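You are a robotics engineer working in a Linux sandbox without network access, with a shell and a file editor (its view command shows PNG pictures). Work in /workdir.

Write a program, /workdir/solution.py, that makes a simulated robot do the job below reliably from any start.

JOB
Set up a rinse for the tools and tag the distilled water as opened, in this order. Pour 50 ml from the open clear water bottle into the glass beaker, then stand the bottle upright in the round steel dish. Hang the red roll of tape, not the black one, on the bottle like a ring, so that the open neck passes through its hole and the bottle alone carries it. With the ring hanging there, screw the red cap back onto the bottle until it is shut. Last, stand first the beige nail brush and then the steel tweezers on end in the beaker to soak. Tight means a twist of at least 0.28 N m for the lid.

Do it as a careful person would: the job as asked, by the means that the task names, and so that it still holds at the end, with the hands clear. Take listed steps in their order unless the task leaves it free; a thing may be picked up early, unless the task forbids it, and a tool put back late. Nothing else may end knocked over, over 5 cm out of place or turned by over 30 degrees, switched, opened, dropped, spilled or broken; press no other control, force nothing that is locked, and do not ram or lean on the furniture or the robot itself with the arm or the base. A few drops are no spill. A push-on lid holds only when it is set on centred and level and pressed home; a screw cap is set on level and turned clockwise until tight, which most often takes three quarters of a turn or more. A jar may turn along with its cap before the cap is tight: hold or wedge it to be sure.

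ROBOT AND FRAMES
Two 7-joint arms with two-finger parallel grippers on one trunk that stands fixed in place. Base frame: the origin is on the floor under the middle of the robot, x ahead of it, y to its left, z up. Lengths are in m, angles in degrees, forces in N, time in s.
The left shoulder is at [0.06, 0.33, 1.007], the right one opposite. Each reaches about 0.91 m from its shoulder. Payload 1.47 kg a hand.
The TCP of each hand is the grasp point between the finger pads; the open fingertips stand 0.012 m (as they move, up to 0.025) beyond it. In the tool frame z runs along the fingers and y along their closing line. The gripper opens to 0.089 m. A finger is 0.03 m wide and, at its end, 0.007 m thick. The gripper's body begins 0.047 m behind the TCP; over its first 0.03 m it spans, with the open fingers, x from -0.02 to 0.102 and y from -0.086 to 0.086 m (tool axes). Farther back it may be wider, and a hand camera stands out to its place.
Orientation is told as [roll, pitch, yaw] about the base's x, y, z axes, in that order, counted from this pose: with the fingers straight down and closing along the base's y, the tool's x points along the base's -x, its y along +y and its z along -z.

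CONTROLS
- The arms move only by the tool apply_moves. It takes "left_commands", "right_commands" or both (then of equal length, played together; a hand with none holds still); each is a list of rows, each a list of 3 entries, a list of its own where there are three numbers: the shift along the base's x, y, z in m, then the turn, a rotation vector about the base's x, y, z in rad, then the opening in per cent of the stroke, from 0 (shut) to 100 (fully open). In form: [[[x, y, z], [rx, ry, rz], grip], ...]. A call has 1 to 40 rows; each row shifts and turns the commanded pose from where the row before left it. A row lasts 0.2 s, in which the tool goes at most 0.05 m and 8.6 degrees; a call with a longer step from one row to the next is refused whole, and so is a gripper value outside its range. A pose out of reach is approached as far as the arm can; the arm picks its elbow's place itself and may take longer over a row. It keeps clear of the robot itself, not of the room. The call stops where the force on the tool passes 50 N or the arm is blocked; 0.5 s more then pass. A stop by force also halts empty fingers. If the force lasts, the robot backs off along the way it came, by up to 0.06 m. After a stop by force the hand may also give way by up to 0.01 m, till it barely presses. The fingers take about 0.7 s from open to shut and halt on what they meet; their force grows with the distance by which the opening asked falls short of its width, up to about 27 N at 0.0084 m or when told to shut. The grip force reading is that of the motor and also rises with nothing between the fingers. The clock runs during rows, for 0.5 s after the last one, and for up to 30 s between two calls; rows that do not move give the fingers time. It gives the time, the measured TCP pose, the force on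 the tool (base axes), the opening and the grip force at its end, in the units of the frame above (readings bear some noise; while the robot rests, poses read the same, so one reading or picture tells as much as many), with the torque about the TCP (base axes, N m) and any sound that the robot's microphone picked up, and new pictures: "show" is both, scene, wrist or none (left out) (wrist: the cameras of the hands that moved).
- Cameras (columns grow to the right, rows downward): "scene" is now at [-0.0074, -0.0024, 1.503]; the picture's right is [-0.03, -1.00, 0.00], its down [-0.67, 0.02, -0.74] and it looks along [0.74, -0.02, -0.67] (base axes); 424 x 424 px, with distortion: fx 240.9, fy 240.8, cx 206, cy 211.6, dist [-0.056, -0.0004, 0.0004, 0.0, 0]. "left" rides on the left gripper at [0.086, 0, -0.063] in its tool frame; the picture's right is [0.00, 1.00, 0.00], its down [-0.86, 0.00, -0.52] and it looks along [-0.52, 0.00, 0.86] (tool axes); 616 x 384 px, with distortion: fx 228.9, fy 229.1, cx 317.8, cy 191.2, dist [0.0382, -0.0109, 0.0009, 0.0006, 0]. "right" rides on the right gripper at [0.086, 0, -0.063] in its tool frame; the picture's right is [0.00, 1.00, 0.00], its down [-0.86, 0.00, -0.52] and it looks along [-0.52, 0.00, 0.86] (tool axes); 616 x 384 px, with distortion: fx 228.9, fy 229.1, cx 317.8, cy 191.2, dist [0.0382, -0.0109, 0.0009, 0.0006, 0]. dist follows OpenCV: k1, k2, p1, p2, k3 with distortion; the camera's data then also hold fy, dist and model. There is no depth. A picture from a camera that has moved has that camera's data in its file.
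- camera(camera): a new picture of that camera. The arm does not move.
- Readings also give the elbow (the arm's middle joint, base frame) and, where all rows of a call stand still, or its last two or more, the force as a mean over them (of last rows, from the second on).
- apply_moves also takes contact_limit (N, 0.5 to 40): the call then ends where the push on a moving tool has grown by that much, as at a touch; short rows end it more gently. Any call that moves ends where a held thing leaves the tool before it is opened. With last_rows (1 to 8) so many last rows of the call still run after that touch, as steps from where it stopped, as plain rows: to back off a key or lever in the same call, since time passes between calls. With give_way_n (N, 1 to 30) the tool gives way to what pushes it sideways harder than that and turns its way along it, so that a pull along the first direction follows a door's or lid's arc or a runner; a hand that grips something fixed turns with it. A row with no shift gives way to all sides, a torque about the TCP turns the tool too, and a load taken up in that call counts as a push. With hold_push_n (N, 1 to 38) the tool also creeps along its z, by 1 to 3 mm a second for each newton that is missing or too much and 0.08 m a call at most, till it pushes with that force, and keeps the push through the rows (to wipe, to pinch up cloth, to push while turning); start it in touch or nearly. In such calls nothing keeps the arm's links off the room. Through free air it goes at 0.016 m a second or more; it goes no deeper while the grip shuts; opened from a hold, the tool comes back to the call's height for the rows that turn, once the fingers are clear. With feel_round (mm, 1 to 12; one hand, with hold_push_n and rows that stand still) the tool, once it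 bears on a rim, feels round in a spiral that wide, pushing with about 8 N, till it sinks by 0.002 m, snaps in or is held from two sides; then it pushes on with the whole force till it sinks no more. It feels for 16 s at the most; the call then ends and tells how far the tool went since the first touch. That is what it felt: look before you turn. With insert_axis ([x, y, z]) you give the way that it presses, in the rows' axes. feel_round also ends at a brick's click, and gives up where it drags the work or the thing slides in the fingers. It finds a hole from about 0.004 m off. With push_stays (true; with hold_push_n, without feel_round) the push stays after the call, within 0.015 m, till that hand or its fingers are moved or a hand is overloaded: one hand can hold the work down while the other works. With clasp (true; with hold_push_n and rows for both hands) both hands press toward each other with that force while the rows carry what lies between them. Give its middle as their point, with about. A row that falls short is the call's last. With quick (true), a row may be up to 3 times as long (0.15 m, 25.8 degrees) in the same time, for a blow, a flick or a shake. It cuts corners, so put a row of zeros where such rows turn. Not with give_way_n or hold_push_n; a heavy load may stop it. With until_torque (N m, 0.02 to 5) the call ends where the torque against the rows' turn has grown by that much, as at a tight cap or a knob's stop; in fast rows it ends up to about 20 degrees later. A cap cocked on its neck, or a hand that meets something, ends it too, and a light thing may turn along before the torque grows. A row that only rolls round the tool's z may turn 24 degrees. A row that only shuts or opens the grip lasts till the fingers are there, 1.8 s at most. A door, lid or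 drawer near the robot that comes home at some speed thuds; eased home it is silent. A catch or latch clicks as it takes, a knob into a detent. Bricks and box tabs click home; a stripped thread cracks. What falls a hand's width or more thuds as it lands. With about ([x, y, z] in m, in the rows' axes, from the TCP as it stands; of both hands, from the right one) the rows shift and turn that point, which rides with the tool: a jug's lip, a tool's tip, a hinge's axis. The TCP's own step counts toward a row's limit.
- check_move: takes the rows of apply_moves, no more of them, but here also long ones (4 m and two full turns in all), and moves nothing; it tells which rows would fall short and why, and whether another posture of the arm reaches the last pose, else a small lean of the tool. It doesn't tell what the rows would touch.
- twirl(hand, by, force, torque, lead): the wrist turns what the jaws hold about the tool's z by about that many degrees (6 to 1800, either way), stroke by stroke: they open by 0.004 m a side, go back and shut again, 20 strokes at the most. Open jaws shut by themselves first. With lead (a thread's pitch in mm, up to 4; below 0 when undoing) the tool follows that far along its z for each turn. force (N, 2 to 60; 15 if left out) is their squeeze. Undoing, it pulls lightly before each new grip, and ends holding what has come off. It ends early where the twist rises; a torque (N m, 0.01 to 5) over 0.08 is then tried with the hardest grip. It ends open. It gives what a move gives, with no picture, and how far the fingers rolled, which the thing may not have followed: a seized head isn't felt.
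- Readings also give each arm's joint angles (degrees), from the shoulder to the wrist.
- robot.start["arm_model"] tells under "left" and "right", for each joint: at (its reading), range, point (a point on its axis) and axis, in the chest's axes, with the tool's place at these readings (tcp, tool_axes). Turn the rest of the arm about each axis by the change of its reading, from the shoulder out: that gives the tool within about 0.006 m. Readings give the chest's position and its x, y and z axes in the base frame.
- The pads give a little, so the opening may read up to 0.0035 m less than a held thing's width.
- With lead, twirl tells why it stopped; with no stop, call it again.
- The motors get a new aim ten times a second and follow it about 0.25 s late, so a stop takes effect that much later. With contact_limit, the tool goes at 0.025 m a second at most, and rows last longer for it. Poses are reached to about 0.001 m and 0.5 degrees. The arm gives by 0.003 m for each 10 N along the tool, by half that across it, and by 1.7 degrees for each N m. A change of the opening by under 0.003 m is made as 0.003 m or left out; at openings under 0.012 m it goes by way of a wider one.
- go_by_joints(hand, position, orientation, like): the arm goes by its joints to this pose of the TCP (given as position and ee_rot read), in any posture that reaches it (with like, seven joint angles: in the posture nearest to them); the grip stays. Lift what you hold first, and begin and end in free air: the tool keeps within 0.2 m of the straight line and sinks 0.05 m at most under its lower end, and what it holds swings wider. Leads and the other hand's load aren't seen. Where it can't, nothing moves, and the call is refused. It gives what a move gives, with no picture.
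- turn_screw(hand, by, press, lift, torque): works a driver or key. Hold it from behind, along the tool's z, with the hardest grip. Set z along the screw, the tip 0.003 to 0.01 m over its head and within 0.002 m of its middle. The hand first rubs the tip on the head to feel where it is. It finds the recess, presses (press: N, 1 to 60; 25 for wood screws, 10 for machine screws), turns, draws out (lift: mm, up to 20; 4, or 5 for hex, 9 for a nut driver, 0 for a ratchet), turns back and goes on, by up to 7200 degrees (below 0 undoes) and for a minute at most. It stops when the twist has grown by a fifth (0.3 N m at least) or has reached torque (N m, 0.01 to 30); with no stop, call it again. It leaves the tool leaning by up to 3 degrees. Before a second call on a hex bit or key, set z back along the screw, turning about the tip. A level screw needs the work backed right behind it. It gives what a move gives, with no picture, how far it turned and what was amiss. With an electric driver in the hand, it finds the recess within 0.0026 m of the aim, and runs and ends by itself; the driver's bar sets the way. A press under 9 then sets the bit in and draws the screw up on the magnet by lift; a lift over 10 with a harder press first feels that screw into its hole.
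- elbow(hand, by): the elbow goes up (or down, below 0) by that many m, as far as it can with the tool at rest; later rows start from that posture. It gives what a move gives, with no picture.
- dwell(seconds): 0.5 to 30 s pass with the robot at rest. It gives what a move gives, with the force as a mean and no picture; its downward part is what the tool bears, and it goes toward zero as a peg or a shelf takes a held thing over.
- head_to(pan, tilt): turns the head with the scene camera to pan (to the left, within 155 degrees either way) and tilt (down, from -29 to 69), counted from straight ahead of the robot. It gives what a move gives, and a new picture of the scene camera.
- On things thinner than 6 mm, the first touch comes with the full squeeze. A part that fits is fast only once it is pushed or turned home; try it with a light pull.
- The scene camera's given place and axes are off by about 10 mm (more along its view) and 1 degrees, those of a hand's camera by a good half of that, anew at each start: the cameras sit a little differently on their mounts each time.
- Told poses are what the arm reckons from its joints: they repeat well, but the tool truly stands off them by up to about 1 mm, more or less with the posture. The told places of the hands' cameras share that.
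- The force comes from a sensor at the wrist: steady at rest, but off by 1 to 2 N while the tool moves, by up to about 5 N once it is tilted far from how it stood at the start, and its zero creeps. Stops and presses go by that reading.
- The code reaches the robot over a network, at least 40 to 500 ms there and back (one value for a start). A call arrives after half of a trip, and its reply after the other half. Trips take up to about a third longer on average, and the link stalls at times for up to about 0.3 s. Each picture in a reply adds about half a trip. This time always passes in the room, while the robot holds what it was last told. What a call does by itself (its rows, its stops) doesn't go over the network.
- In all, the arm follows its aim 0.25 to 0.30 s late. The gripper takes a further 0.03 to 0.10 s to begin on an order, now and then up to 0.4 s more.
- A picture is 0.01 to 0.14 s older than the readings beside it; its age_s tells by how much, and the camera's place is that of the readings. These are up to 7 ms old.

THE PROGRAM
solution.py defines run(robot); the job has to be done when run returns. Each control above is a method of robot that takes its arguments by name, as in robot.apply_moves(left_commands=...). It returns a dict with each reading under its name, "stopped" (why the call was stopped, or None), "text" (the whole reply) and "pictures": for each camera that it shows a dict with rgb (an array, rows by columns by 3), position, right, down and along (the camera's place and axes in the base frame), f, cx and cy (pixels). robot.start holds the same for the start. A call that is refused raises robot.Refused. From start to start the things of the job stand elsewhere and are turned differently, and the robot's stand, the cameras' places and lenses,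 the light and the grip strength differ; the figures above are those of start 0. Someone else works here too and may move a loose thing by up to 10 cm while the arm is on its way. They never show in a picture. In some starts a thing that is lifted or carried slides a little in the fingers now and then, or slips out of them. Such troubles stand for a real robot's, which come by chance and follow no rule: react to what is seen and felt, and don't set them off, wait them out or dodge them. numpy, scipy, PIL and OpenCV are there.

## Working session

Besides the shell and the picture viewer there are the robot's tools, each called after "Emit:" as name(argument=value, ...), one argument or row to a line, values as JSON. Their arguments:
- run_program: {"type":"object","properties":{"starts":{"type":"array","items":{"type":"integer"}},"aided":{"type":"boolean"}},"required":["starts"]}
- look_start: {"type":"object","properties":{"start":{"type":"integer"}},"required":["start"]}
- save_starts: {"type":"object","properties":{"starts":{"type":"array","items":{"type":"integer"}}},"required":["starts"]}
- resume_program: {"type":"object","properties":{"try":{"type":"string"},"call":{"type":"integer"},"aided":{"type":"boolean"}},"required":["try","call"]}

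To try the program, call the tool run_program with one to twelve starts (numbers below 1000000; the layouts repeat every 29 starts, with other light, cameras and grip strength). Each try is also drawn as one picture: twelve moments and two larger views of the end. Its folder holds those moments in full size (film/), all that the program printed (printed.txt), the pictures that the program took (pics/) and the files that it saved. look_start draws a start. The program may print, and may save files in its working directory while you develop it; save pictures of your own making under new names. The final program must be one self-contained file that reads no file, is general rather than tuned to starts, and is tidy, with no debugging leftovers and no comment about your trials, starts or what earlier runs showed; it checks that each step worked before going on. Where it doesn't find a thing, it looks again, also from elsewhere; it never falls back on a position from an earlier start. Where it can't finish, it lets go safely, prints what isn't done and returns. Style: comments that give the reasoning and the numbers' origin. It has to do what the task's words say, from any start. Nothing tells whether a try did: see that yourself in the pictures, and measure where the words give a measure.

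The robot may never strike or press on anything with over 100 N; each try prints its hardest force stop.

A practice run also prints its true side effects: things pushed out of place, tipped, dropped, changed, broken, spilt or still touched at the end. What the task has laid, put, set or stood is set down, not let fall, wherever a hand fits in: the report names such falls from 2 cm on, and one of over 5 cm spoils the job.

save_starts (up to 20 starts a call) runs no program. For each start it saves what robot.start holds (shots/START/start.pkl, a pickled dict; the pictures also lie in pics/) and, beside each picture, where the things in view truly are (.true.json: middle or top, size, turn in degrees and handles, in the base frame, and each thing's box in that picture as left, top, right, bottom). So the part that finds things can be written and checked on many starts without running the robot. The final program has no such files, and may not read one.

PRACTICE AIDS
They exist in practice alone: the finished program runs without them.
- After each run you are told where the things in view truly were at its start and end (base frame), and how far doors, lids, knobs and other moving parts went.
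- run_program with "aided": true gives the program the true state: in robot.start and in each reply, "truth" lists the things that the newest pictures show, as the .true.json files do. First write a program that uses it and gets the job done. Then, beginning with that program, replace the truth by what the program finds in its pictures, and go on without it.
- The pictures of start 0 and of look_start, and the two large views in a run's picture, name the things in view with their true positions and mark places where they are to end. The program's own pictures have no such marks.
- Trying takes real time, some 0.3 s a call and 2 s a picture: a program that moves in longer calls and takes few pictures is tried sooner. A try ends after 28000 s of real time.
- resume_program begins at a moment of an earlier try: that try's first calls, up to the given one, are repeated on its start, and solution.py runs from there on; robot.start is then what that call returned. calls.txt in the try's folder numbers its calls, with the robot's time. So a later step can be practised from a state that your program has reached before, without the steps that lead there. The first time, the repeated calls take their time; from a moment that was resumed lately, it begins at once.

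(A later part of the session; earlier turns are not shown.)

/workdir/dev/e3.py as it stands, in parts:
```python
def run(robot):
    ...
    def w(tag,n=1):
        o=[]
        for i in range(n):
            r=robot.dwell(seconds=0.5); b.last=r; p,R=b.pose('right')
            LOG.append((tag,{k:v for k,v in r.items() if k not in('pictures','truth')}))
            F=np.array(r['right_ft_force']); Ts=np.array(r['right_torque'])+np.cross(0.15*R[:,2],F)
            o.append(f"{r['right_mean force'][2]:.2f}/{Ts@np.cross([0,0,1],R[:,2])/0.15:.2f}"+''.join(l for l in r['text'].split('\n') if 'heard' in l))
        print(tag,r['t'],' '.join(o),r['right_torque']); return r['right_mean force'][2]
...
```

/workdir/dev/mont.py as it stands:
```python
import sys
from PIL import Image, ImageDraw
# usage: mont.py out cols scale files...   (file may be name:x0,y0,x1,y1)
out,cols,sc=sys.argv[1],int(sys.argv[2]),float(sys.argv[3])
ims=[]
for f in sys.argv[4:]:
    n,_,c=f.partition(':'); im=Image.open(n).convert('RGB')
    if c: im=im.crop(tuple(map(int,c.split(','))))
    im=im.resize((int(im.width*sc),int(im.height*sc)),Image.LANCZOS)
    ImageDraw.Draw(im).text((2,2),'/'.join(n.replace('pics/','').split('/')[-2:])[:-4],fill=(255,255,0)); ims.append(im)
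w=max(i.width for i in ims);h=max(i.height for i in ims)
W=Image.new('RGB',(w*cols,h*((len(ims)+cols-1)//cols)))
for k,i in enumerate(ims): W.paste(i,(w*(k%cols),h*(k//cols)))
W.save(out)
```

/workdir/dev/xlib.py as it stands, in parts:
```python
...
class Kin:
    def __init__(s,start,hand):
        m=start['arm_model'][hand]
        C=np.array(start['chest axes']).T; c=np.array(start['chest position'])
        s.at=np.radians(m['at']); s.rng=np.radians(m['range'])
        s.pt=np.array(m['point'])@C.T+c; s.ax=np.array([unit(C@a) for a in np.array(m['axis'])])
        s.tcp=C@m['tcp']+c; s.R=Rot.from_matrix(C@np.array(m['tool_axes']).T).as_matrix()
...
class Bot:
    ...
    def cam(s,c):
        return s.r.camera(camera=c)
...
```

Emit:
run_program(
  starts=[29,30,31,32,33,34,35,36,37,38,39,40],
  aided=true,
)

```text
start 29: the program ran to its end; ended at 10 s after 4 calls; force stops 0; side effects: none; picture: runs/006_start29/film.png
truly, at the start (base frame, m): distilled water bottle middle [0.656, 0.072, 0.871], turned 106.0 degrees; lab beaker middle [0.59, -0.234, 0.797], turned 161.0 degrees; parts dish top [0.665, 0.22, 0.764], turned -90.0 degrees; insulating tape middle [0.529, 0.31, 0.759], turned -80.0 degrees; nail brush middle [0.573, -0.352, 0.767], turned -148.0 degrees; beaker top [0.588, -0.233, 0.754], turned 161.0 degrees; tweezers middle [0.646, -0.481, 0.754], turned 177.0 degrees
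truly, at the end (base frame, m): distilled water bottle middle [0.656, 0.072, 0.871], turned 106.0 degrees; lab beaker middle [0.59, -0.234, 0.797], turned 161.0 degrees; parts dish top [0.665, 0.22, 0.764], turned -90.0 degrees; insulating tape middle [0.529, 0.31, 0.759], turned -80.0 degrees; nail brush middle [0.573, -0.352, 0.767], turned -148.0 degrees; beaker top [0.588, -0.233, 0.754], turned 161.0 degrees; tweezers middle [0.646, -0.481, 0.754], turned 177.0 degrees; lid middle [0.57, 0.12, 0.761], turned -90.0 degrees; steel parts dish middle [0.665, 0.22, 0.771], turned -90.0 degrees; rechargeable battery middle [0.798, -0.406, 0.757], turned -81.0 degrees; memory chip middle [0.784, 0.062, 0.753], turned -66.0 degrees; circuit board middle [0.806, 0.178, 0.76], turned -114.0 degrees; solder wick middle [0.795, 0.114, 0.754], turned -115.0 degrees; rechargeable battery middle [0.812, -0.445, 0.757], turned -98.0 degrees
truly, parts that move: soldering station switch turns from 0 (shut) to 44 (open) degrees: -0 at the start, -0 to -0 on the way, -0 at the end; copy socket jaw slides from 0 (shut) to 5 (open) mm: 0 at the start, 0 to 0 on the way, 0 at the end; tester dial turns from 0 (shut) to 180 (open) degrees: 0 at the start, 0 to 0 on the way, 0 at the end; tester bay spring slides from 0 (shut) to 4 (open) mm: -0 at the start, -0 to -0 on the way, -0 at the end

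start 30: the program ran to its end; ended at 10 s after 4 calls; force stops 0; side effects: none; picture: runs/006_start30/film.png
truly, at the start (base frame, m): distilled water bottle middle [0.538, -0.078, 0.871], turned -71.0 degrees; lab beaker middle [0.544, -0.197, 0.797], turned -173.0 degrees; parts dish top [0.665, 0.22, 0.764], turned -90.0 degrees; insulating tape middle [0.716, 0.356, 0.759], turned 99.0 degrees; nail brush middle [0.57, -0.399, 0.767], turned -165.0 degrees; tweezers middle [0.656, -0.294, 0.754], turned -27.0 degrees
truly, at the end (base frame, m): distilled water bottle middle [0.538, -0.078, 0.871], turned -71.0 degrees; lab beaker middle [0.544, -0.197, 0.797], turned -173.0 degrees; parts dish top [0.665, 0.22, 0.764], turned -90.0 degrees; insulating tape middle [0.716, 0.356, 0.759], turned 99.0 degrees; nail brush middle [0.57, -0.399, 0.767], turned -165.0 degrees; beaker top [0.542, -0.197, 0.754], turned -173.0 degrees; tweezers middle [0.656, -0.294, 0.754], turned -27.0 degrees; lid middle [0.57, 0.12, 0.761], turned -90.0 degrees; steel parts dish middle [0.665, 0.22, 0.771], turned -90.0 degrees; rechargeable battery middle [0.798, -0.406, 0.757], turned -81.0 degrees; memory chip middle [0.784, 0.062, 0.753], turned -66.0 degrees; circuit board middle [0.806, 0.178, 0.76], turned -114.0 degrees; solder wick middle [0.795, 0.114, 0.754], turned -115.0 degrees; rechargeable battery middle [0.812, -0.445, 0.757], turned -98.0 degrees
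truly, parts that move: soldering station switch turns from 0 (shut) to 44 (open) degrees: -0 at the start, -0 to -0 on the way, -0 at the end; copy socket jaw slides from 0 (shut) to 5 (open) mm: 0 at the start, 0 to 0 on the way, 0 at the end; tester dial turns from 0 (shut) to 180 (open) degrees: 0 at the start, 0 to 0 on the way, 0 at the end; tester bay spring slides from 0 (shut) to 4 (open) mm: -0 at the start, -0 to -0 on the way, -0 at the end

start 31: the program ran to its end; ended at 10 s after 4 calls; force stops 0; side effects: none; picture: runs/006_start31/film.png
truly, at the start (base frame, m): distilled water bottle middle [0.648, 0.023, 0.871], turned 77.0 degrees; lab beaker middle [0.64, -0.09, 0.797], turned -81.0 degrees; parts dish top [0.594, 0.232, 0.764], turned 90.0 degrees; insulating tape middle [0.68, 0.439, 0.759], turned 116.0 degrees; nail brush middle [0.525, -0.067, 0.767], turned -10.0 degrees; beaker top [0.64, -0.092, 0.754], turned -81.0 degrees; tweezers middle [0.536, -0.34, 0.754], turned 126.0 degrees; lid middle [0.52, 0.12, 0.761], turned -90.0 degrees; steel parts dish middle [0.594, 0.232, 0.771], turned 90.0 degrees
truly, at the end (base frame, m): distilled water bottle middle [0.648, 0.023, 0.871], turned 77.0 degrees; lab beaker middle [0.64, -0.09, 0.797], turned -81.0 degrees; parts dish top [0.594, 0.232, 0.764], turned 90.0 degrees; insulating tape middle [0.68, 0.439, 0.759], turned 116.0 degrees; nail brush middle [0.525, -0.067, 0.767], turned -10.0 degrees; beaker top [0.64, -0.092, 0.754], turned -81.0 degrees; tweezers middle [0.536, -0.34, 0.754], turned 126.0 degrees; lid middle [0.52, 0.12, 0.761], turned -90.0 degrees; steel parts dish middle [0.594, 0.232, 0.771], turned 90.0 degrees; rechargeable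 battery middle [0.748, -0.406, 0.757], turned -81.0 degrees; memory chip middle [0.734, 0.062, 0.753], turned -66.0 degrees; circuit board middle [0.756, 0.178, 0.76], turned -114.0 degrees; solder wick middle [0.745, 0.114, 0.754], turned -115.0 degrees; tester dial middle [0.828, -0.226, 0.788], turned to 0.0 degrees (shut 0.0, open 180.0); rechargeable battery middle [0.762, -0.445, 0.757], turned -98.0 degrees; memory chip middle [0.729, 0.011, 0.753], turned -102.0 degrees
truly, parts that move: soldering station switch turns from 0 (shut) to 44 (open) degrees: -0 at the start, -0 to -0 on the way, -0 at the end; copy socket jaw slides from 0 (shut) to 5 (open) mm: 0 at the start, 0 to 0 on the way, 0 at the end; tester dial turns from 0 (shut) to 180 (open) degrees: 0 at the start, 0 to 0 on the way, 0 at the end; first charger bay spring slides from 0 (shut) to 4 (open) mm: -0 at the start, -0 to -0 on the way, -0 at the end; tester bay spring slides from 0 (shut) to 4 (open) mm: -0 at the start, -0 to -0 on the way, -0 at the end; second charger bay spring slides from 0 (shut) to 4 (open) mm: -0 at the start, -0 to -0 on the way, -0 at the end

start 32: the program ran to its end; ended at 12 s after 4 calls; force stops 0; side effects: none; picture: runs/006_start32/film.png
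truly, at the start (base frame, m): distilled water bottle middle [0.567, -0.057, 0.871], turned 170.0 degrees; lab beaker middle [0.731, -0.374, 0.797], turned 38.0 degrees; parts dish top [0.665, 0.17, 0.764], turned -90.0 degrees; insulating tape middle [0.558, 0.295, 0.759], turned -77.0 degrees; nail brush middle [0.688, -0.509, 0.767], turned 111.0 degrees; beaker top [0.732, -0.373, 0.754], turned 38.0 degrees; tweezers middle [0.543, -0.176, 0.754], turned 47.0 degrees
truly, at the end (base frame, m): distilled water bottle middle [0.567, -0.057, 0.871], turned 170.0 degrees; lab beaker middle [0.731, -0.374, 0.797], turned 38.0 degrees; parts dish top [0.665, 0.17, 0.764], turned -90.0 degrees; insulating tape middle [0.558, 0.295, 0.759], turned -77.0 degrees; nail brush middle [0.688, -0.509, 0.767], turned 111.0 degrees; beaker top [0.732, -0.373, 0.754], turned 38.0 degrees; tweezers middle [0.543, -0.176, 0.754], turned 47.0 degrees; lid middle [0.57, 0.07, 0.761], turned -90.0 degrees; steel parts dish middle [0.665, 0.17, 0.771], turned -90.0 degrees; circuit board middle [0.806, 0.128, 0.76], turned -114.0 degrees; rechargeable battery middle [0.798, -0.456, 0.757], turned -81.0 degrees; tester dial middle [0.878, -0.276, 0.788], turned to 0.0 degrees (shut 0.0, open 180.0); insulating tape middle [0.625, 0.41, 0.759], turned -90.0 degrees; circuit board middle [0.806, 0.218, 0.76], turned -86.0 degrees
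truly, parts that move: soldering station switch turns from 0 (shut) to 44 (open) degrees: -0 at the start, -0 to -0 on the way, -0 at the end; copy socket jaw slides from 0 (shut) to 5 (open) mm: 0 at the start, 0 to 0 on the way, 0 at the end; tester bay spring slides from 0 (shut) to 4 (open) mm: -0 at the start, -0 to -0 on the way, -0 at the end; second charger bay spring slides from 0 (shut) to 4 (open) mm: -0 at the start, -0 to -0 on the way, -0 at the end; tester dial turns from 0 (shut) to 180 (open) degrees: 0 at the start, 0 to 0 on the way, 0 at the end

start 33: the program ran to its end; ended at 10 s after 4 calls; force stops 0; side effects: none; picture: runs/006_start33/film.png
truly, at the start (base frame, m): distilled water bottle middle [0.565, -0.025, 0.871], turned 39.0 degrees; lab beaker middle [0.638, 0.092, 0.797], turned -173.0 degrees; parts dish top [0.578, 0.284, 0.764], turned 139.0 degrees; insulating tape middle [0.643, 0.546, 0.759], turned -106.0 degrees; nail brush middle [0.589, -0.452, 0.767], turned 150.0 degrees; tweezers middle [0.588, -0.33, 0.754], turned 59.0 degrees; lid middle [0.52, 0.12, 0.761], turned -90.0 degrees
truly, at the end (base frame, m): distilled water bottle middle [0.565, -0.025, 0.871], turned 39.0 degrees; lab beaker middle [0.638, 0.092, 0.797], turned -173.0 degrees; parts dish top [0.578, 0.284, 0.764], turned 139.0 degrees; insulating tape middle [0.643, 0.546, 0.759], turned -106.0 degrees; nail brush middle [0.589, -0.452, 0.767], turned 150.0 degrees; tweezers middle [0.588, -0.33, 0.754], turned 59.0 degrees; lid middle [0.52, 0.12, 0.761], turned -90.0 degrees; steel parts dish middle [0.578, 0.284, 0.771], turned 139.0 degrees; rechargeable battery middle [0.748, -0.406, 0.757], turned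 -81.0 degrees; memory chip middle [0.734, 0.062, 0.753], turned -66.0 degrees; circuit board middle [0.756, 0.178, 0.76], turned -114.0 degrees; solder wick middle [0.745, 0.114, 0.754], turned -115.0 degrees; tester dial middle [0.828, -0.226, 0.788], turned to 0.0 degrees (shut 0.0, open 180.0); memory chip middle [0.729, 0.011, 0.753], turned -102.0 degrees; rechargeable battery middle [0.762, -0.445, 0.757], turned -98.0 degrees; rechargeable battery middle [0.741, -0.484, 0.757], turned -76.0 degrees
truly, parts that move: soldering station switch turns from 0 (shut) to 44 (open) degrees: -0 at the start, -0 to -0 on the way, -0 at the end; copy socket jaw slides from 0 (shut) to 5 (open) mm: 0 at the start, 0 to 0 on the way, 0 at the end; tester dial turns from 0 (shut) to 180 (open) degrees: 0 at the start, 0 to 0 on the way, 0 at the end; write button slides from 0 (shut) to 3 (open) mm: -0 at the start, -0 to -0 on the way, -0 at the end; first charger bay spring slides from 0 (shut) to 4 (open) mm: -0 at the start, -0 to -0 on the way, -0 at the end; tester bay spring slides from 0 (shut) to 4 (open) mm: -0 at the start, -0 to -0 on the way, -0 at the end

start 34: the program ran to its end; ended at 10 s after 4 calls; force stops 0; side effects: none; picture: runs/006_start34/film.png
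truly, at the start (base frame, m): distilled water bottle middle [0.594, -0.027, 0.871], turned -105.0 degrees; lab beaker middle [0.607, -0.194, 0.797], turned 9.0 degrees; parts dish top [0.665, 0.17, 0.764], turned -90.0 degrees; insulating tape middle [0.677, 0.324, 0.759], turned -172.0 degrees; nail brush middle [0.714, -0.285, 0.767], turned -81.0 degrees; beaker top [0.609, -0.194, 0.754], turned 9.0 degrees; tweezers middle [0.596, -0.114, 0.754], turned -161.0 degrees
truly, at the end (base frame, m): distilled water bottle middle [0.594, -0.027, 0.871], turned -105.0 degrees; lab beaker middle [0.607, -0.194, 0.797], turned 9.0 degrees; parts dish top [0.665, 0.17, 0.764], turned -90.0 degrees; insulating tape middle [0.677, 0.324, 0.759], turned -172.0 degrees; nail brush middle [0.714, -0.285, 0.767], turned -81.0 degrees; beaker top [0.609, -0.194, 0.754], turned 9.0 degrees; tweezers middle [0.596, -0.114, 0.754], turned -161.0 degrees; lid middle [0.57, 0.07, 0.761], turned -90.0 degrees; steel parts dish middle [0.665, 0.17, 0.771], turned -90.0 degrees; second charger bay spring middle [0.846, -0.406, 0.784], slid to -0.0 (shut 0.0, open 0.004); circuit board middle [0.806, 0.128, 0.76], turned -114.0 degrees; rechargeable battery middle [0.798, -0.456, 0.757], turned -81.0 degrees; tester dial middle [0.878, -0.276, 0.788], turned to 0.0 degrees (shut 0.0, open 180.0); insulating tape middle [0.625, 0.41, 0.759], turned -90.0 degrees; circuit board middle [0.806, 0.218, 0.76], turned -86.0 degrees
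truly, parts that move: soldering station switch turns from 0 (shut) to 44 (open) degrees: -0 at the start, -0 to -0 on the way, -0 at the end; copy socket jaw slides from 0 (shut) to 5 (open) mm: 0 at the start, 0 to 0 on the way, 0 at the end; tester bay spring slides from 0 (shut) to 4 (open) mm: -0 at the start, -0 to -0 on the way, -0 at the end; second charger bay spring slides from 0 (shut) to 4 (open) mm: -0 at the start, -0 to -0 on the way, -0 at the end; tester dial turns from 0 (shut) to 180 (open) degrees: 0 at the start, 0 to 0 on the way, 0 at the end

start 35: the program ran to its end; ended at 11 s after 4 calls; force stops 0; side effects: none; picture: runs/006_start35/film.png
truly, at the start (base frame, m): distilled water bottle middle [0.559, -0.009, 0.871], turned 107.0 degrees; lab beaker middle [0.721, -0.216, 0.797], turned 83.0 degrees; parts dish top [0.665, 0.22, 0.764], turned -90.0 degrees; insulating tape middle [0.658, 0.349, 0.759], turned 99.0 degrees; nail brush middle [0.688, -0.467, 0.767], turned 56.0 degrees; beaker top [0.721, -0.214, 0.754], turned 83.0 degrees; tweezers middle [0.608, -0.321, 0.754], turned 74.0 degrees; lid middle [0.57, 0.12, 0.761], turned -90.0 degrees
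truly, at the end (base frame, m): distilled water bottle middle [0.559, -0.009, 0.871], turned 107.0 degrees; lab beaker middle [0.721, -0.216, 0.797], turned 83.0 degrees; parts dish top [0.665, 0.22, 0.764], turned -90.0 degrees; insulating tape middle [0.658, 0.349, 0.759], turned 99.0 degrees; nail brush middle [0.688, -0.467, 0.767], turned 56.0 degrees; beaker top [0.721, -0.214, 0.754], turned 83.0 degrees; tweezers middle [0.608, -0.321, 0.754], turned 74.0 degrees; lid middle [0.57, 0.12, 0.761], turned -90.0 degrees; steel parts dish middle [0.665, 0.22, 0.771], turned -90.0 degrees; second charger bay spring middle [0.846, -0.356, 0.784], slid to -0.0 (shut 0.0, open 0.004); rechargeable battery middle [0.798, -0.406, 0.757], turned -81.0 degrees; memory chip middle [0.784, 0.062, 0.753], turned -66.0 degrees; circuit board middle [0.806, 0.178, 0.76], turned -114.0 degrees; solder wick middle [0.795, 0.114, 0.754], turned -115.0 degrees; rechargeable battery middle [0.812, -0.445, 0.757], turned -98.0 degrees
truly, parts that move: soldering station switch turns from 0 (shut) to 44 (open) degrees: -0 at the start, -0 to -0 on the way, -0 at the end; copy socket jaw slides from 0 (shut) to 5 (open) mm: 0 at the start, 0 to 0 on the way, 0 at the end; tester dial turns from 0 (shut) to 180 (open) degrees: 0 at the start, 0 to 0 on the way, 0 at the end; tester bay spring slides from 0 (shut) to 4 (open) mm: -0 at the start, -0 to -0 on the way, -0 at the end; second charger bay spring slides from 0 (shut) to 4 (open) mm: -0 at the start, -0 to -0 on the way, -0 at the end

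start 36: the program ran to its end; ended at 10 s after 4 calls; force stops 0; side effects: none; picture: runs/006_start36/film.png
truly, at the start (base frame, m): distilled water bottle middle [0.685, 0.06, 0.871], turned -135.0 degrees; lab beaker middle [0.552, -0.054, 0.797], turned -38.0 degrees; parts dish top [0.665, 0.22, 0.764], turned -90.0 degrees; insulating tape middle [0.626, 0.557, 0.759], turned -130.0 degrees; nail brush middle [0.603, -0.191, 0.767], turned 47.0 degrees; tweezers middle [0.556, -0.5, 0.754], turned 53.0 degrees
truly, at the end (base frame, m): distilled water bottle middle [0.685, 0.06, 0.871], turned -135.0 degrees; lab beaker middle [0.552, -0.054, 0.797], turned -38.0 degrees; parts dish top [0.665, 0.22, 0.764], turned -90.0 degrees; insulating tape middle [0.626, 0.557, 0.759], turned -130.0 degrees; nail brush middle [0.603, -0.191, 0.767], turned 47.0 degrees; tweezers middle [0.556, -0.5, 0.754], turned 53.0 degrees; lid middle [0.57, 0.12, 0.761], turned -90.0 degrees; steel parts dish middle [0.665, 0.22, 0.771], turned -90.0 degrees; rechargeable battery middle [0.798, -0.406, 0.757], turned -81.0 degrees; memory chip middle [0.784, 0.062, 0.753], turned -66.0 degrees; circuit board middle [0.806, 0.178, 0.76], turned -114.0 degrees; solder wick middle [0.795, 0.114, 0.754], turned -115.0 degrees; rechargeable battery middle [0.812, -0.445, 0.757], turned -98.0 degrees
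truly, parts that move: soldering station switch turns from 0 (shut) to 44 (open) degrees: -0 at the start, -0 to -0 on the way, -0 at the end; copy socket jaw slides from 0 (shut) to 5 (open) mm: 0 at the start, 0 to 0 on the way, 0 at the end; tester dial turns from 0 (shut) to 180 (open) degrees: 0 at the start, 0 to 0 on the way, 0 at the end; tester bay spring slides from 0 (shut) to 4 (open) mm: -0 at the start, -0 to -0 on the way, -0 at the end

start 37: the program ran to its end; ended at 10 s after 4 calls; force stops 0; side effects: none; picture: runs/006_start37/film.png
truly, at the start (base frame, m): distilled water bottle middle [0.681, 0.039, 0.871], turned 18.0 degrees; lab beaker middle [0.64, -0.087, 0.797], turned 5.0 degrees; parts dish top [0.568, 0.272, 0.764], turned 85.0 degrees; insulating tape middle [0.538, 0.565, 0.759], turned -29.0 degrees; nail brush middle [0.68, -0.348, 0.767], turned -157.0 degrees; beaker top [0.642, -0.087, 0.754], turned 5.0 degrees; tweezers middle [0.549, -0.351, 0.754], turned -175.0 degrees
truly, at the end (base frame, m): distilled water bottle middle [0.681, 0.039, 0.871], turned 18.0 degrees; lab beaker middle [0.64, -0.087, 0.797], turned 5.0 degrees; parts dish top [0.568, 0.272, 0.764], turned 85.0 degrees; insulating tape middle [0.538, 0.565, 0.759], turned -29.0 degrees; nail brush middle [0.68, -0.348, 0.767], turned -157.0 degrees; beaker top [0.642, -0.087, 0.754], turned 5.0 degrees; tweezers middle [0.549, -0.351, 0.754], turned -175.0 degrees; lid middle [0.57, 0.12, 0.761], turned -90.0 degrees; steel parts dish middle [0.568, 0.272, 0.771], turned 85.0 degrees; rechargeable battery middle [0.798, -0.406, 0.757], turned -81.0 degrees; memory chip middle [0.784, 0.062, 0.753], turned -66.0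 degrees; circuit board middle [0.806, 0.178, 0.76], turned -114.0 degrees; solder wick middle [0.795, 0.114, 0.754], turned -115.0 degrees; memory chip middle [0.779, 0.011, 0.753], turned -102.0 degrees
truly, parts that move: soldering station switch turns from 0 (shut) to 44 (open) degrees: -0 at the start, -0 to -0 on the way, -0 at the end; copy socket jaw slides from 0 (shut) to 5 (open) mm: 0 at the start, 0 to 0 on the way, 0 at the end; tester dial turns from 0 (shut) to 180 (open) degrees: 0 at the start, 0 to 0 on the way, 0 at the end; tester bay spring slides from 0 (shut) to 4 (open) mm: -0 at the start, -0 to -0 on the way, -0 at the end

start 38: the program ran to its end; ended at 10 s after 4 calls; force stops 0; side effects: none; picture: runs/006_start38/film.png
truly, at the start (base frame, m): distilled water bottle middle [0.621, -0.031, 0.871], turned -87.0 degrees; lab beaker middle [0.696, -0.131, 0.797], turned -85.0 degrees; parts dish top [0.633, 0.213, 0.764], turned 101.0 degrees; insulating tape middle [0.753, 0.376, 0.759], turned 86.0 degrees; nail brush middle [0.726, -0.51, 0.767], turned -160.0 degrees; beaker top [0.696, -0.133, 0.754], turned -85.0 degrees; tweezers middle [0.615, -0.496, 0.754], turned 120.0 degrees
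truly, at the end (base frame, m): distilled water bottle middle [0.621, -0.031, 0.871], turned -87.0 degrees; lab beaker middle [0.696, -0.131, 0.797], turned -85.0 degrees; parts dish top [0.633, 0.213, 0.764], turned 101.0 degrees; insulating tape middle [0.753, 0.376, 0.759], turned 86.0 degrees; nail brush middle [0.726, -0.51, 0.767], turned -160.0 degrees; beaker top [0.696, -0.133, 0.754], turned -85.0 degrees; tweezers middle [0.615, -0.496, 0.754], turned 120.0 degrees; lid middle [0.62, 0.07, 0.761], turned -90.0 degrees; steel parts dish middle [0.633, 0.213, 0.771], turned 101.0 degrees
truly, parts that move: copy socket jaw slides from 0 (shut) to 5 (open) mm: 0 at the start, 0 to 0 on the way, 0 at the end; tester bay spring slides from 0 (shut) to 4 (open) mm: -0 at the start, -0 to -0 on the way, -0 at the end

start 39: the program ran to its end; ended at 11 s after 4 calls; force stops 0; side effects: none; picture: runs/006_start39/film.png
truly, at the start (base frame, m): distilled water bottle middle [0.645, -0.04, 0.871], turned -133.0 degrees; lab beaker middle [0.686, -0.255, 0.797], turned 112.0 degrees; parts dish top [0.615, 0.17, 0.764], turned -90.0 degrees; insulating tape middle [0.513, 0.524, 0.759], turned -163.0 degrees; nail brush middle [0.501, -0.362, 0.767], turned 159.0 degrees; beaker top [0.685, -0.253, 0.754], turned 112.0 degrees; tweezers middle [0.483, -0.114, 0.754], turned -100.0 degrees
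truly, at the end (base frame, m): distilled water bottle middle [0.645, -0.04, 0.871], turned -133.0 degrees; lab beaker middle [0.686, -0.255, 0.797], turned 112.0 degrees; parts dish top [0.615, 0.17, 0.764], turned -90.0 degrees; insulating tape middle [0.513, 0.524, 0.759], turned -163.0 degrees; nail brush middle [0.501, -0.362, 0.767], turned 159.0 degrees; beaker top [0.685, -0.253, 0.754], turned 112.0 degrees; tweezers middle [0.483, -0.114, 0.754], turned -100.0 degrees; lid middle [0.52, 0.07, 0.761], turned -90.0 degrees; steel parts dish middle [0.615, 0.17, 0.771], turned -90.0 degrees; second charger bay spring middle [0.796, -0.406, 0.784], slid to -0.0 (shut 0.0, open 0.004); tester dial middle [0.828, -0.276, 0.788], turned to 0.0 degrees (shut 0.0, open 180.0); circuit board middle [0.756, 0.128, 0.76], turned -114.0 degrees; circuit board middle [0.756, 0.218, 0.76], turned -86.0 degrees; rechargeable battery middle [0.748, -0.456, 0.757], turned -81.0 degrees; solder wick middle [0.745, 0.064, 0.754], turned -115.0 degrees; memory chip middle [0.734, 0.012, 0.753], turned -66.0 degrees
truly, parts that move: soldering station switch turns from 0 (shut) to 44 (open) degrees: -0 at the start, -0 to -0 on the way, -0 at the end; temperature dial turns from 0 (shut) to 270 (open) degrees: 0 at the start, 0 to 0 on the way, 0 at the end; copy socket jaw slides from 0 (shut) to 5 (open) mm: 0 at the start, 0 to 0 on the way, 0 at the end; write button slides from 0 (shut) to 3 (open) mm: -0 at the start, -0 to -0 on the way, -0 at the end; tester dial turns from 0 (shut) to 180 (open) degrees: 0 at the start, 0 to 0 on the way, 0 at the end; fume fan switch turns from 0 (shut) to 44 (open) degrees: -0 at the start, -0 to -0 on the way, -0 at the end; second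 charger bay spring slides from 0 (shut) to 4 (open) mm: -0 at the start, -0 to -0 on the way, -0 at the end

start 40: the program ran to its end; ended at 10 s after 4 calls; force stops 0; side effects: none; picture: runs/006_start40/film.png
truly, at the start (base frame, m): distilled water bottle middle [0.637, 0.005, 0.871], turned 38.0 degrees; lab beaker middle [0.71, -0.276, 0.797], turned 122.0 degrees; parts dish top [0.665, 0.22, 0.764], turned -90.0 degrees; insulating tape middle [0.526, 0.463, 0.759], turned 78.0 degrees; nail brush middle [0.612, -0.347, 0.767], turned -85.0 degrees; beaker top [0.709, -0.274, 0.754], turned 122.0 degrees; tweezers middle [0.621, -0.142, 0.754], turned -90.0 degrees
truly, at the end (base frame, m): distilled water bottle middle [0.637, 0.005, 0.871], turned 38.0 degrees; lab beaker middle [0.71, -0.276, 0.797], turned 122.0 degrees; parts dish top [0.665, 0.22, 0.764], turned -90.0 degrees; insulating tape middle [0.526, 0.463, 0.759], turned 78.0 degrees; nail brush middle [0.612, -0.347, 0.767], turned -85.0 degrees; beaker top [0.709, -0.274, 0.754], turned 122.0 degrees; tweezers middle [0.621, -0.142, 0.754], turned -90.0 degrees; lid middle [0.57, 0.12, 0.761], turned -90.0 degrees; steel parts dish middle [0.665, 0.22, 0.771], turned -90.0 degrees; rechargeable battery middle [0.798, -0.406, 0.757], turned -81.0 degrees; memory chip middle [0.784, 0.062, 0.753], turned -66.0 degrees; circuit board middle [0.806, 0.178, 0.76], turned -114.0 degrees; solder wick middle [0.795, 0.114, 0.754], turned -115.0 degrees; rechargeable battery middle [0.812, -0.445, 0.757], turned -98.0 degrees
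truly, parts that move: soldering station switch turns from 0 (shut) to 44 (open) degrees: -0 at the start, -0 to -0 on the way, -0 at the end; copy socket jaw slides from 0 (shut) to 5 (open) mm: 0 at the start, 0 to 0 on the way, 0 at the end; tester dial turns from 0 (shut) to 180 (open) degrees: 0 at the start, 0 to 0 on the way, 0 at the end; tester bay spring slides from 0 (shut) to 4 (open) mm: -0 at the start, -0 to -0 on the way, -0 at the end
```

```bash
cd /workdir; ls -ld --full-time runs/006* | cut -c44-; P=runs/006_start33/pics; ls $P | grep png | tr '\n' ' '; python3 dev/mont.py v/a.png 3 1 $(ls $P/*_right.png | tail -4) $(ls $P/*_left.png | tail -4)
```

```text
:41:29.299780251 +0000 runs/006_start29
:42:27.827777623 +0000 runs/006_start30
:42:22.259777873 +0000 runs/006_start31
:42:26.743777672 +0000 runs/006_start32
:41:24.999780444 +0000 runs/006_start33
:41:29.431780245 +0000 runs/006_start34
:42:22.787777849 +0000 runs/006_start35
:40:36.455782624 +0000 runs/006_start36
:40:35.523782666 +0000 runs/006_start37
:41:28.939780267 +0000 runs/006_start38
:40:33.755782746 +0000 runs/006_start39
:40:37.083782596 +0000 runs/006_start40
000_left.png 000_right.png 000_scene.png 001_left.png 001_right.png 002_left.png 002_right.png 003_left.png 003_right.png 005_left.png 005_right.png 
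```

View /workdir/v/a.png

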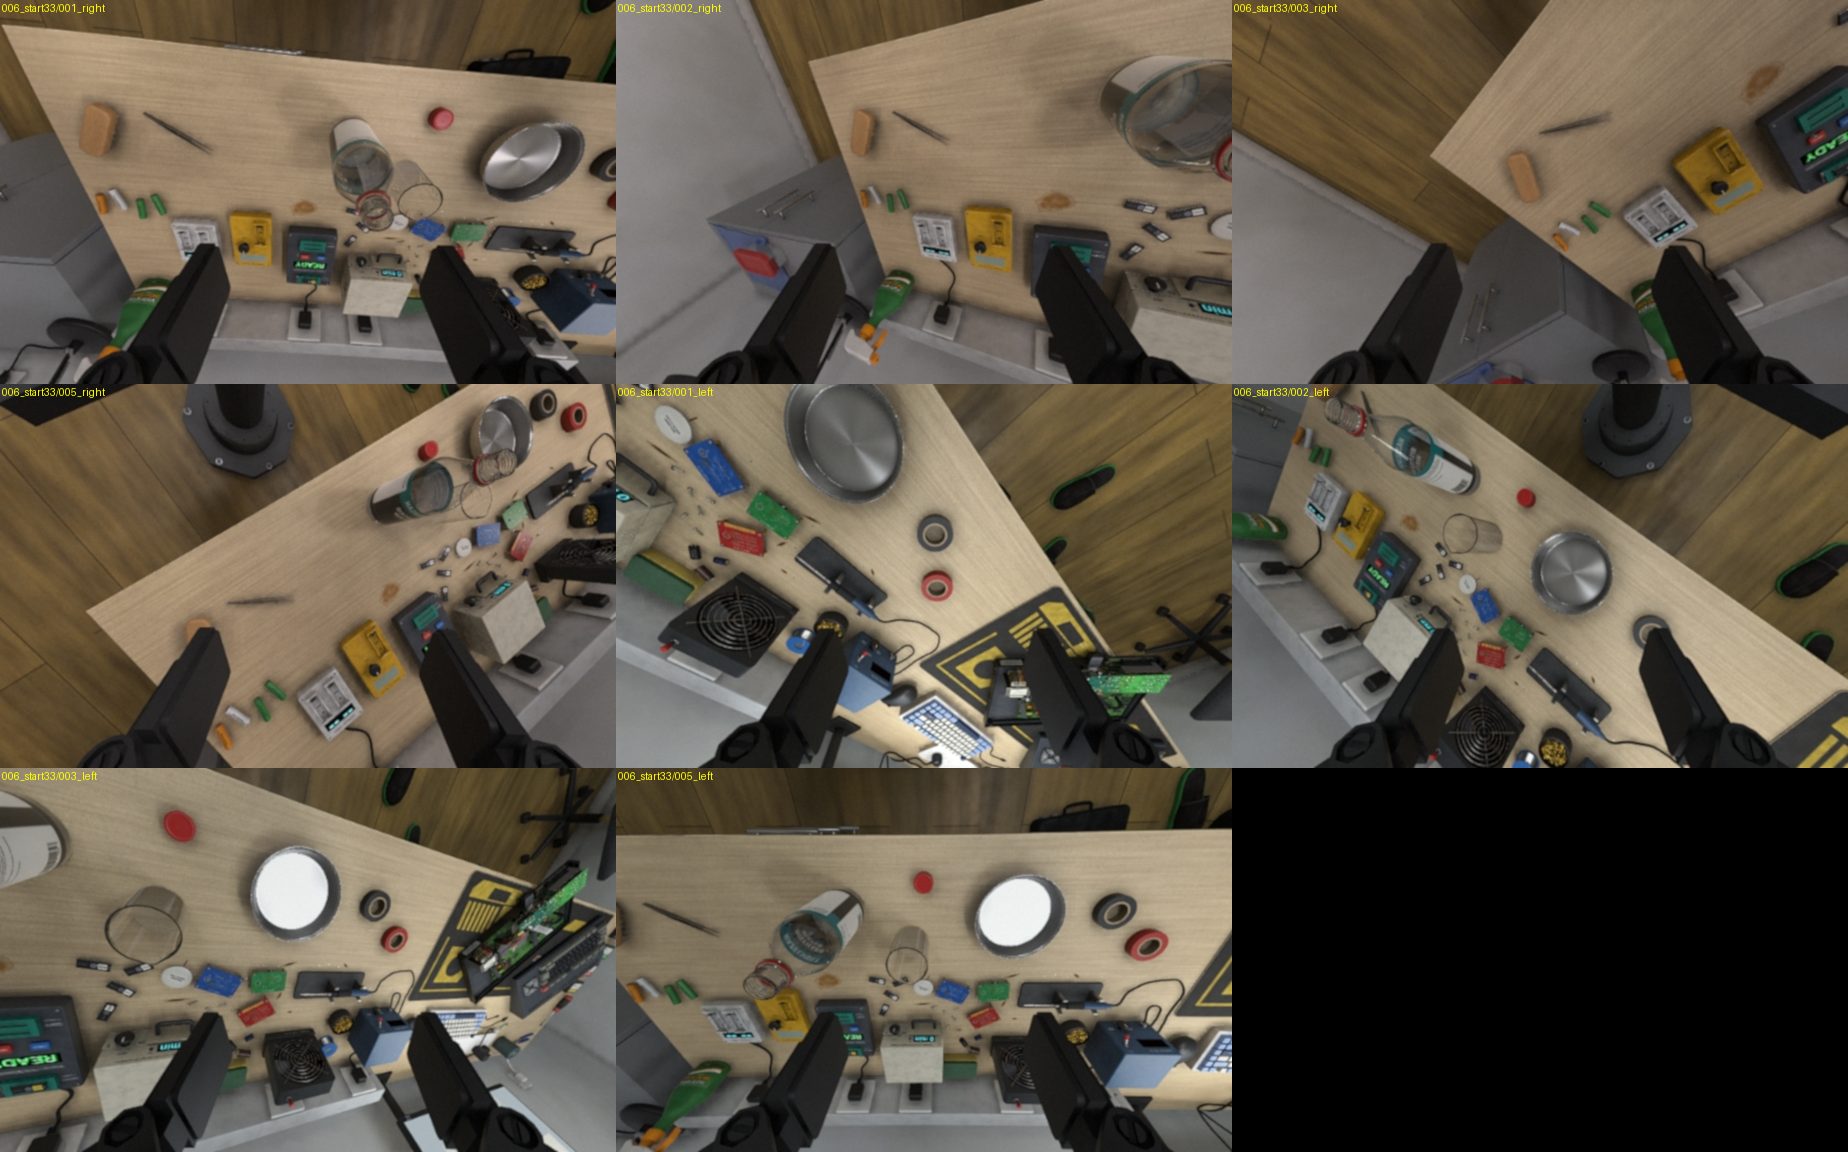

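```bash
cd /workdir
cd dev; cat > cal.py <<'E'
from xlib import *
from scipy.optimize import least_squares
from scipy.sparse.csgraph import connected_components
from scipy.sparse import coo_matrix
import sys,glob
def axes(p): return np.column_stack([p['right'],p['down'],p['along']])
def norm_pts(pic,uv):
    K=np.array([[pic['f'],0,pic['cx']],[0,pic['fy'],pic['cy']],[0,0,1]])
    n=cv2.undistortPointsIter(np.asarray(uv,float).reshape(-1,1,2),K,np.array(pic['dist'],float),None,None,(3,20,1e-6)).reshape(-1,2)
    return np.c_[n,np.ones(len(n))]
def tracks(pics):
    sift=cv2.SIFT_create(1500,contrastThreshold=0.02,enable_precise_upscale=True); F=[]
    for p in pics:
        k,d=sift.detectAndCompute(cv2.cvtColor(p['rgb'],cv2.COLOR_RGB2GRAY),None)
        n=norm_pts(p,[x.pt for x in k]); d=np.sqrt(d/d.sum(1,keepdims=True)).astype(np.float32)
        sz=np.array([x.size for x in k]); ok=sz<12
        F.append((n[ok],d[ok]))
    off=np.cumsum([0]+[len(f[0]) for f in F]); E=[]
    for i in range(len(pics)):
        for j in range(i):
            S=F[i][1]@F[j][1].T; b=S.argmax(1); s1=S.max(1); mut=S.argmax(0)[b]==np.arange(len(b))
            S[np.arange(len(b)),b]=-1; s2=S.max(1)
            a=np.nonzero(mut&((1-s1)<0.64*(1-s2)))[0]; b=b[a]
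            u=F[i][0][a]@axes(pics[i]).T; v=F[j][0][b]@axes(pics[j]).T
            o1,o2=pics[i]['position'],pics[j]['position']
            n=np.cross(u,v); nn=(n*n).sum(1); t1=(np.cross(o2-o1,v)*n).sum(1)/nn; t2=(np.cross(o2-o1,u)*n).sum(1)/nn
            P1=o1+u*t1[:,None]; P2=o2+v*t2[:,None]
            ok=(t1>0.15)&(t2>0.15)&(np.linalg.norm(P1-P2,axis=1)<0.025)&(P1[:,2]>0.69)&(P1[:,2]<0.95)&(t1<0.8)&(t2<0.8)
            E+=list(zip(a[ok]+off[i],b[ok]+off[j]))
    E=np.array(E); N=off[-1]
    _,lab=connected_components(coo_matrix((np.ones(len(E)),(E[:,0],E[:,1])),(N,N)),directed=False)
    view=np.repeat(np.arange(len(pics)),np.diff(off)); n=np.vstack([f[0] for f in F])
    cnt=np.bincount(lab); nv=np.bincount(np.unique(np.c_[lab,view],axis=0)[:,0],minlength=len(cnt))
    ok=(cnt[lab]>=2)&(cnt[lab]==nv[lab])
    return np.unique(lab[ok],return_inverse=True)[1],view[ok],n[ok]
def solve(pics,cam,trk,view,n,extra=0,nuis=None):
    A0=np.array([axes(p) for p in pics]); O0=np.array([p['position'] for p in pics]); cam=np.array(cam); nv=len(pics)
    def geom(x):
        c=x[:12].reshape(2,6)[cam]
        if nuis: c=c+x[14:].reshape(nv,6)
        return O0+np.einsum('vij,vj->vi',A0,c[:,:3]),A0@Rot.from_rotvec(c[:,3:]).as_matrix()
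    def res(x,w):
        O,A=geom(x); m=n.copy(); m[:,:2]*=(1+x[12:14][cam[view]])[:,None]
        d=np.einsum('oij,oj->oi',A[view],m); d/=np.linalg.norm(d,axis=1,keepdims=True)
        M=(np.eye(3)-d[:,:,None]*d[:,None,:])*w[:,None,None]; nt=trk.max()+1
        H=np.zeros((nt,3,3)); g=np.zeros((nt,3)); np.add.at(H,trk,M); np.add.at(g,trk,np.einsum('oij,oj->oi',M,O[view]))
        P=np.linalg.solve(H+1e-9*np.eye(3),g[...,None])[...,0]
        L=np.einsum('oij,oi->oj',A[view],P[trk]-O[view])
        return (L[:,:2]/L[:,2:]-m[:,:2])*229,P,L[:,2]
    sig=np.r_[np.tile([.004]*3+[.008]*3,2),[0.02 if extra else 1e-6]*2]
    if nuis: sig=np.r_[sig,np.tile([nuis[0]]*3+[nuis[1]]*3,nv)]
    x=np.zeros(len(sig)); w=np.ones(len(trk)); rw=np.ones(len(trk))
    for s in [4,2,1,.6,.4,.4,.4]:
        r,P,z=res(x,w); rw=1/(1+(r*r).sum(1)/s**2)**(1 if s>0.5 else 2); w=rw/np.maximum(z,.1)**2*0.16+1e-6
        r,P,z=res(x,w)
        J=np.stack([((res(x+0.01*sig*e,w)[0]-r)*np.sqrt(rw)[:,None]).ravel()/0.01 for e in np.eye(len(x))],1)/0.3
        H=J.T@J+np.eye(len(x))
        x=x-sig*np.linalg.solve(H,J.T@(r*np.sqrt(rw)[:,None]).ravel()/0.3+x/sig)
    r,P,z=res(x,w)
    return x,r,P,np.sqrt(np.diag(np.linalg.inv(H)))*sig
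if __name__=='__main__':
    np.set_printoptions(precision=2,suppress=True,linewidth=170); OUT={}
    for f in sorted(glob.glob('../runs/006*/log.pkl')):
        L=pickle.load(open(f,'rb')); pics=[r['pictures'][h] for r in L for h in('left','right')]; cam=[0,1]*len(L)
        t=time.time(); trk,view,n=tracks(pics); t1=time.time()-t
        for kw in [{},dict(nuis=(0.0004,0.0007)),dict(nuis=(0.0004,0.0007),extra=1)]:
            x,r,P,sd=solve(pics,cam,trk,view,n,**kw)
            e=np.linalg.norm(r,axis=1); good=(np.bincount(trk,e>0.6)==0)&(np.bincount(trk)>=3); z=P[good,2]; h=np.histogram(z,np.arange(0.735,0.765,0.001)); 
            sc=np.tile([1000]*3+[57.3]*3,2)
            print(f[-10:-8],len(trk),f'{t1:.1f}s med {np.median(e):.2f}',x[:12]*sc,x[12:14]*100,h[1][h[0].argmax()].round(3))
            OUT[f,len(kw)]=x
        if f.endswith('29/log.pkl'): print(sd[:12]*sc,sd[12:14]*100)
    pickle.dump(OUT,open('calout.pkl','wb'))
E
python3 cal.py
```

```text
29 1514 1.0s med 0.14 [ 1.49 -1.18 -4.23  0.03  0.48  0.41 -0.48  3.99 -2.72  0.24 -0.39  0.53] [-0.  0.] 0.753
29 1514 1.0s med 0.13 [ 1.86 -0.7  -4.31  0.09  0.5   0.39 -0.59  2.69 -1.99  0.15 -0.35  0.57] [-0.  0.] 0.754
29 1514 1.0s med 0.13 [ 1.72 -1.06 -5.54  0.05  0.51  0.4  -0.55  2.39 -2.31  0.14 -0.34  0.58] [-0.28 -0.12] 0.754
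[0.64 0.76 1.19 0.06 0.05 0.06 0.66 0.93 1.36 0.07 0.05 0.06] [0.19 0.27]
30 1545 0.8s med 0.16 [ 1.93  2.34 -9.   -0.73  0.56  0.25 -4.51 -2.42  4.04 -0.29  0.23 -0.19] [ 0. -0.] 0.75
30 1545 0.8s med 0.15 [ 2.86  2.41 -8.41 -0.68  0.53  0.21 -3.98 -2.85  4.41 -0.31  0.24 -0.24] [-0. -0.] 0.749
30 1545 0.8s med 0.15 [ 2.54  2.13 -9.45 -0.68  0.53  0.22 -3.85 -3.83  1.94 -0.4   0.24 -0.23] [-0.25 -0.65] 0.75
31 2250 0.9s med 0.16 [ 1.03  1.55  9.1  -0.09 -0.48 -0.68 -0.25 -0.21 10.36  0.16  0.33 -0.46] [ 0. -0.] 0.747
31 2250 0.9s med 0.14 [ 1.7   2.72  8.38  0.   -0.52 -0.66 -0.56  0.48  9.68  0.22  0.33 -0.44] [-0. -0.] 0.749
31 2250 0.9s med 0.14 [ 1.52  2.35  7.67 -0.02 -0.52 -0.67 -0.24 -0.44  6.63  0.12  0.33 -0.45] [-0.23 -0.77] 0.749
32 2121 0.9s med 0.14 [ 4.19 -1.44 -0.81  0.11 -0.17  0.46  1.48 -7.13 -1.26 -0.38  0.27 -0.51] [0. 0.] 0.755
32 2121 0.9s med 0.13 [ 4.08 -1.33 -1.33  0.09 -0.14  0.47  1.21 -6.86 -1.51 -0.39  0.31 -0.53] [0. 0.] 0.752
32 2121 0.9s med 0.13 [ 4.13 -1.23 -0.89  0.1  -0.14  0.47  1.09 -6.63 -0.25 -0.36  0.31 -0.52] [0.11 0.28] 0.752
33 2059 0.8s med 0.15 [ 1.29  1.46 -4.19  0.14 -0.43  0.11 -1.33  2.44  4.89 -0.43 -0.45 -0.39] [0. 0.] 0.75
33 2059 0.8s med 0.14 [ 1.07  1.93 -4.36  0.23 -0.41  0.12 -1.    2.47  5.11 -0.36 -0.46 -0.38] [0. 0.] 0.751
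33 2059 0.8s med 0.14 [ 1.14  1.93 -4.04  0.23 -0.41  0.12 -1.01  2.49  5.3  -0.36 -0.46 -0.38] [0.07 0.05] 0.751
34 1591 0.8s med 0.13 [-2.01  0.27 -1.19  0.61 -0.64  0.67 -5.48 -4.09 -1.89 -0.57  0.17 -0.41] [-0.  0.] 0.754
34 1591 0.8s med 0.12 [-2.19  1.   -1.26  0.63 -0.62  0.6  -3.88 -2.47 -2.14 -0.49  0.09 -0.45] [0. 0.] 0.753
34 1591 0.8s med 0.12 [-2.24  0.97 -1.54  0.63 -0.62  0.6  -3.96 -2.14 -1.08 -0.46  0.09 -0.45] [-0.04  0.22] 0.753
35 1703 0.7s med 0.13 [ 4.22 -1.05 -1.82 -0.15 -0.07 -0.07  6.21 -0.71 12.79 -0.43  0.39  0.02] [ 0. -0.] 0.755
35 1703 0.7s med 0.13 [ 4.44 -1.19 -1.79 -0.18 -0.11 -0.08  5.57 -0.35 12.03 -0.4   0.42  0.01] [ 0. -0.] 0.755
35 1703 0.7s med 0.12 [ 4.5  -1.36 -1.8  -0.18 -0.12 -0.09  5.86 -0.95 10.64 -0.45  0.41  0.  ] [-0.04 -0.36] 0.755
36 1457 0.8s med 0.12 [  0.82   1.8    0.36   0.2   -0.2   -0.47 -10.16  -0.99   4.06  -0.59  -0.39  -0.39] [-0. -0.] 0.75
36 1457 0.8s med 0.12 [ 0.89  1.66 -0.14  0.19 -0.16 -0.51 -9.85 -0.74  3.91 -0.59 -0.39 -0.4 ] [-0. -0.] 0.752
36 1457 0.8s med 0.12 [ 0.7   1.08 -2.12  0.14 -0.17 -0.49 -9.92 -1.28  2.43 -0.63 -0.37 -0.4 ] [-0.48 -0.39] 0.749
37 1493 1.0s med 0.13 [ 2.89  3.69 -8.98 -0.12 -0.52  0.15 -2.81  3.66 -2.69 -0.31  0.49 -0.12] [ 0. -0.] 0.756
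37 1493 1.0s med 0.13 [ 3.55  4.05 -8.95 -0.11 -0.53  0.09 -2.18  4.7  -2.68 -0.27  0.45 -0.15] [-0. -0.] 0.756
37 1493 1.0s med 0.13 [ 3.62  3.81 -8.67 -0.12 -0.54  0.1  -2.13  3.41 -4.61 -0.37  0.46 -0.15] [-0.02 -0.49] 0.756
38 1858 0.9s med 0.12 [ 3.43  2.04  8.11 -0.18 -0.49  0.38 -0.81 -1.92 -8.2   0.47 -0.65  0.34] [ 0. -0.] 0.75
38 1858 0.9s med 0.12 [ 2.76  1.68  7.7  -0.22 -0.46  0.38 -1.09 -1.95 -8.3   0.46 -0.62  0.35] [-0.  0.] 0.75
38 1858 0.9s med 0.12 [ 2.61  1.33  6.73 -0.25 -0.46  0.39 -1.09 -2.1  -8.22  0.45 -0.62  0.35] [-0.22 -0.03] 0.75
39 1690 0.9s med 0.14 [-1.46  0.56 -4.39  0.09  0.09  0.33  8.04  1.41 -0.82 -0.25 -0.91 -0.2 ] [ 0. -0.] 0.75
39 1690 0.9s med 0.13 [-0.95  0.33 -4.47  0.07  0.07  0.29  7.53  2.58 -1.05 -0.18 -0.87 -0.31] [ 0. -0.] 0.751
39 1690 0.9s med 0.13 [-0.92  0.29 -4.4   0.07  0.07  0.29  7.58  2.43 -1.36 -0.19 -0.87 -0.31] [ 0.01 -0.07] 0.751
40 1387 0.9s med 0.12 [-1.11  2.56 -5.86 -0.01  0.82  0.34  0.37 -2.19 -2.34 -0.44 -0.13 -0.08] [-0. -0.] 0.753
40 1387 0.9s med 0.12 [-0.66  3.13 -5.85  0.02  0.83  0.32  0.54 -1.79 -2.05 -0.43 -0.14 -0.09] [ 0. -0.] 0.748
40 1387 0.9s med 0.12 [-0.55  3.22 -5.16  0.03  0.82  0.33  0.78 -2.62 -4.11 -0.51 -0.15 -0.09] [ 0.11 -0.49] 0.752
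```

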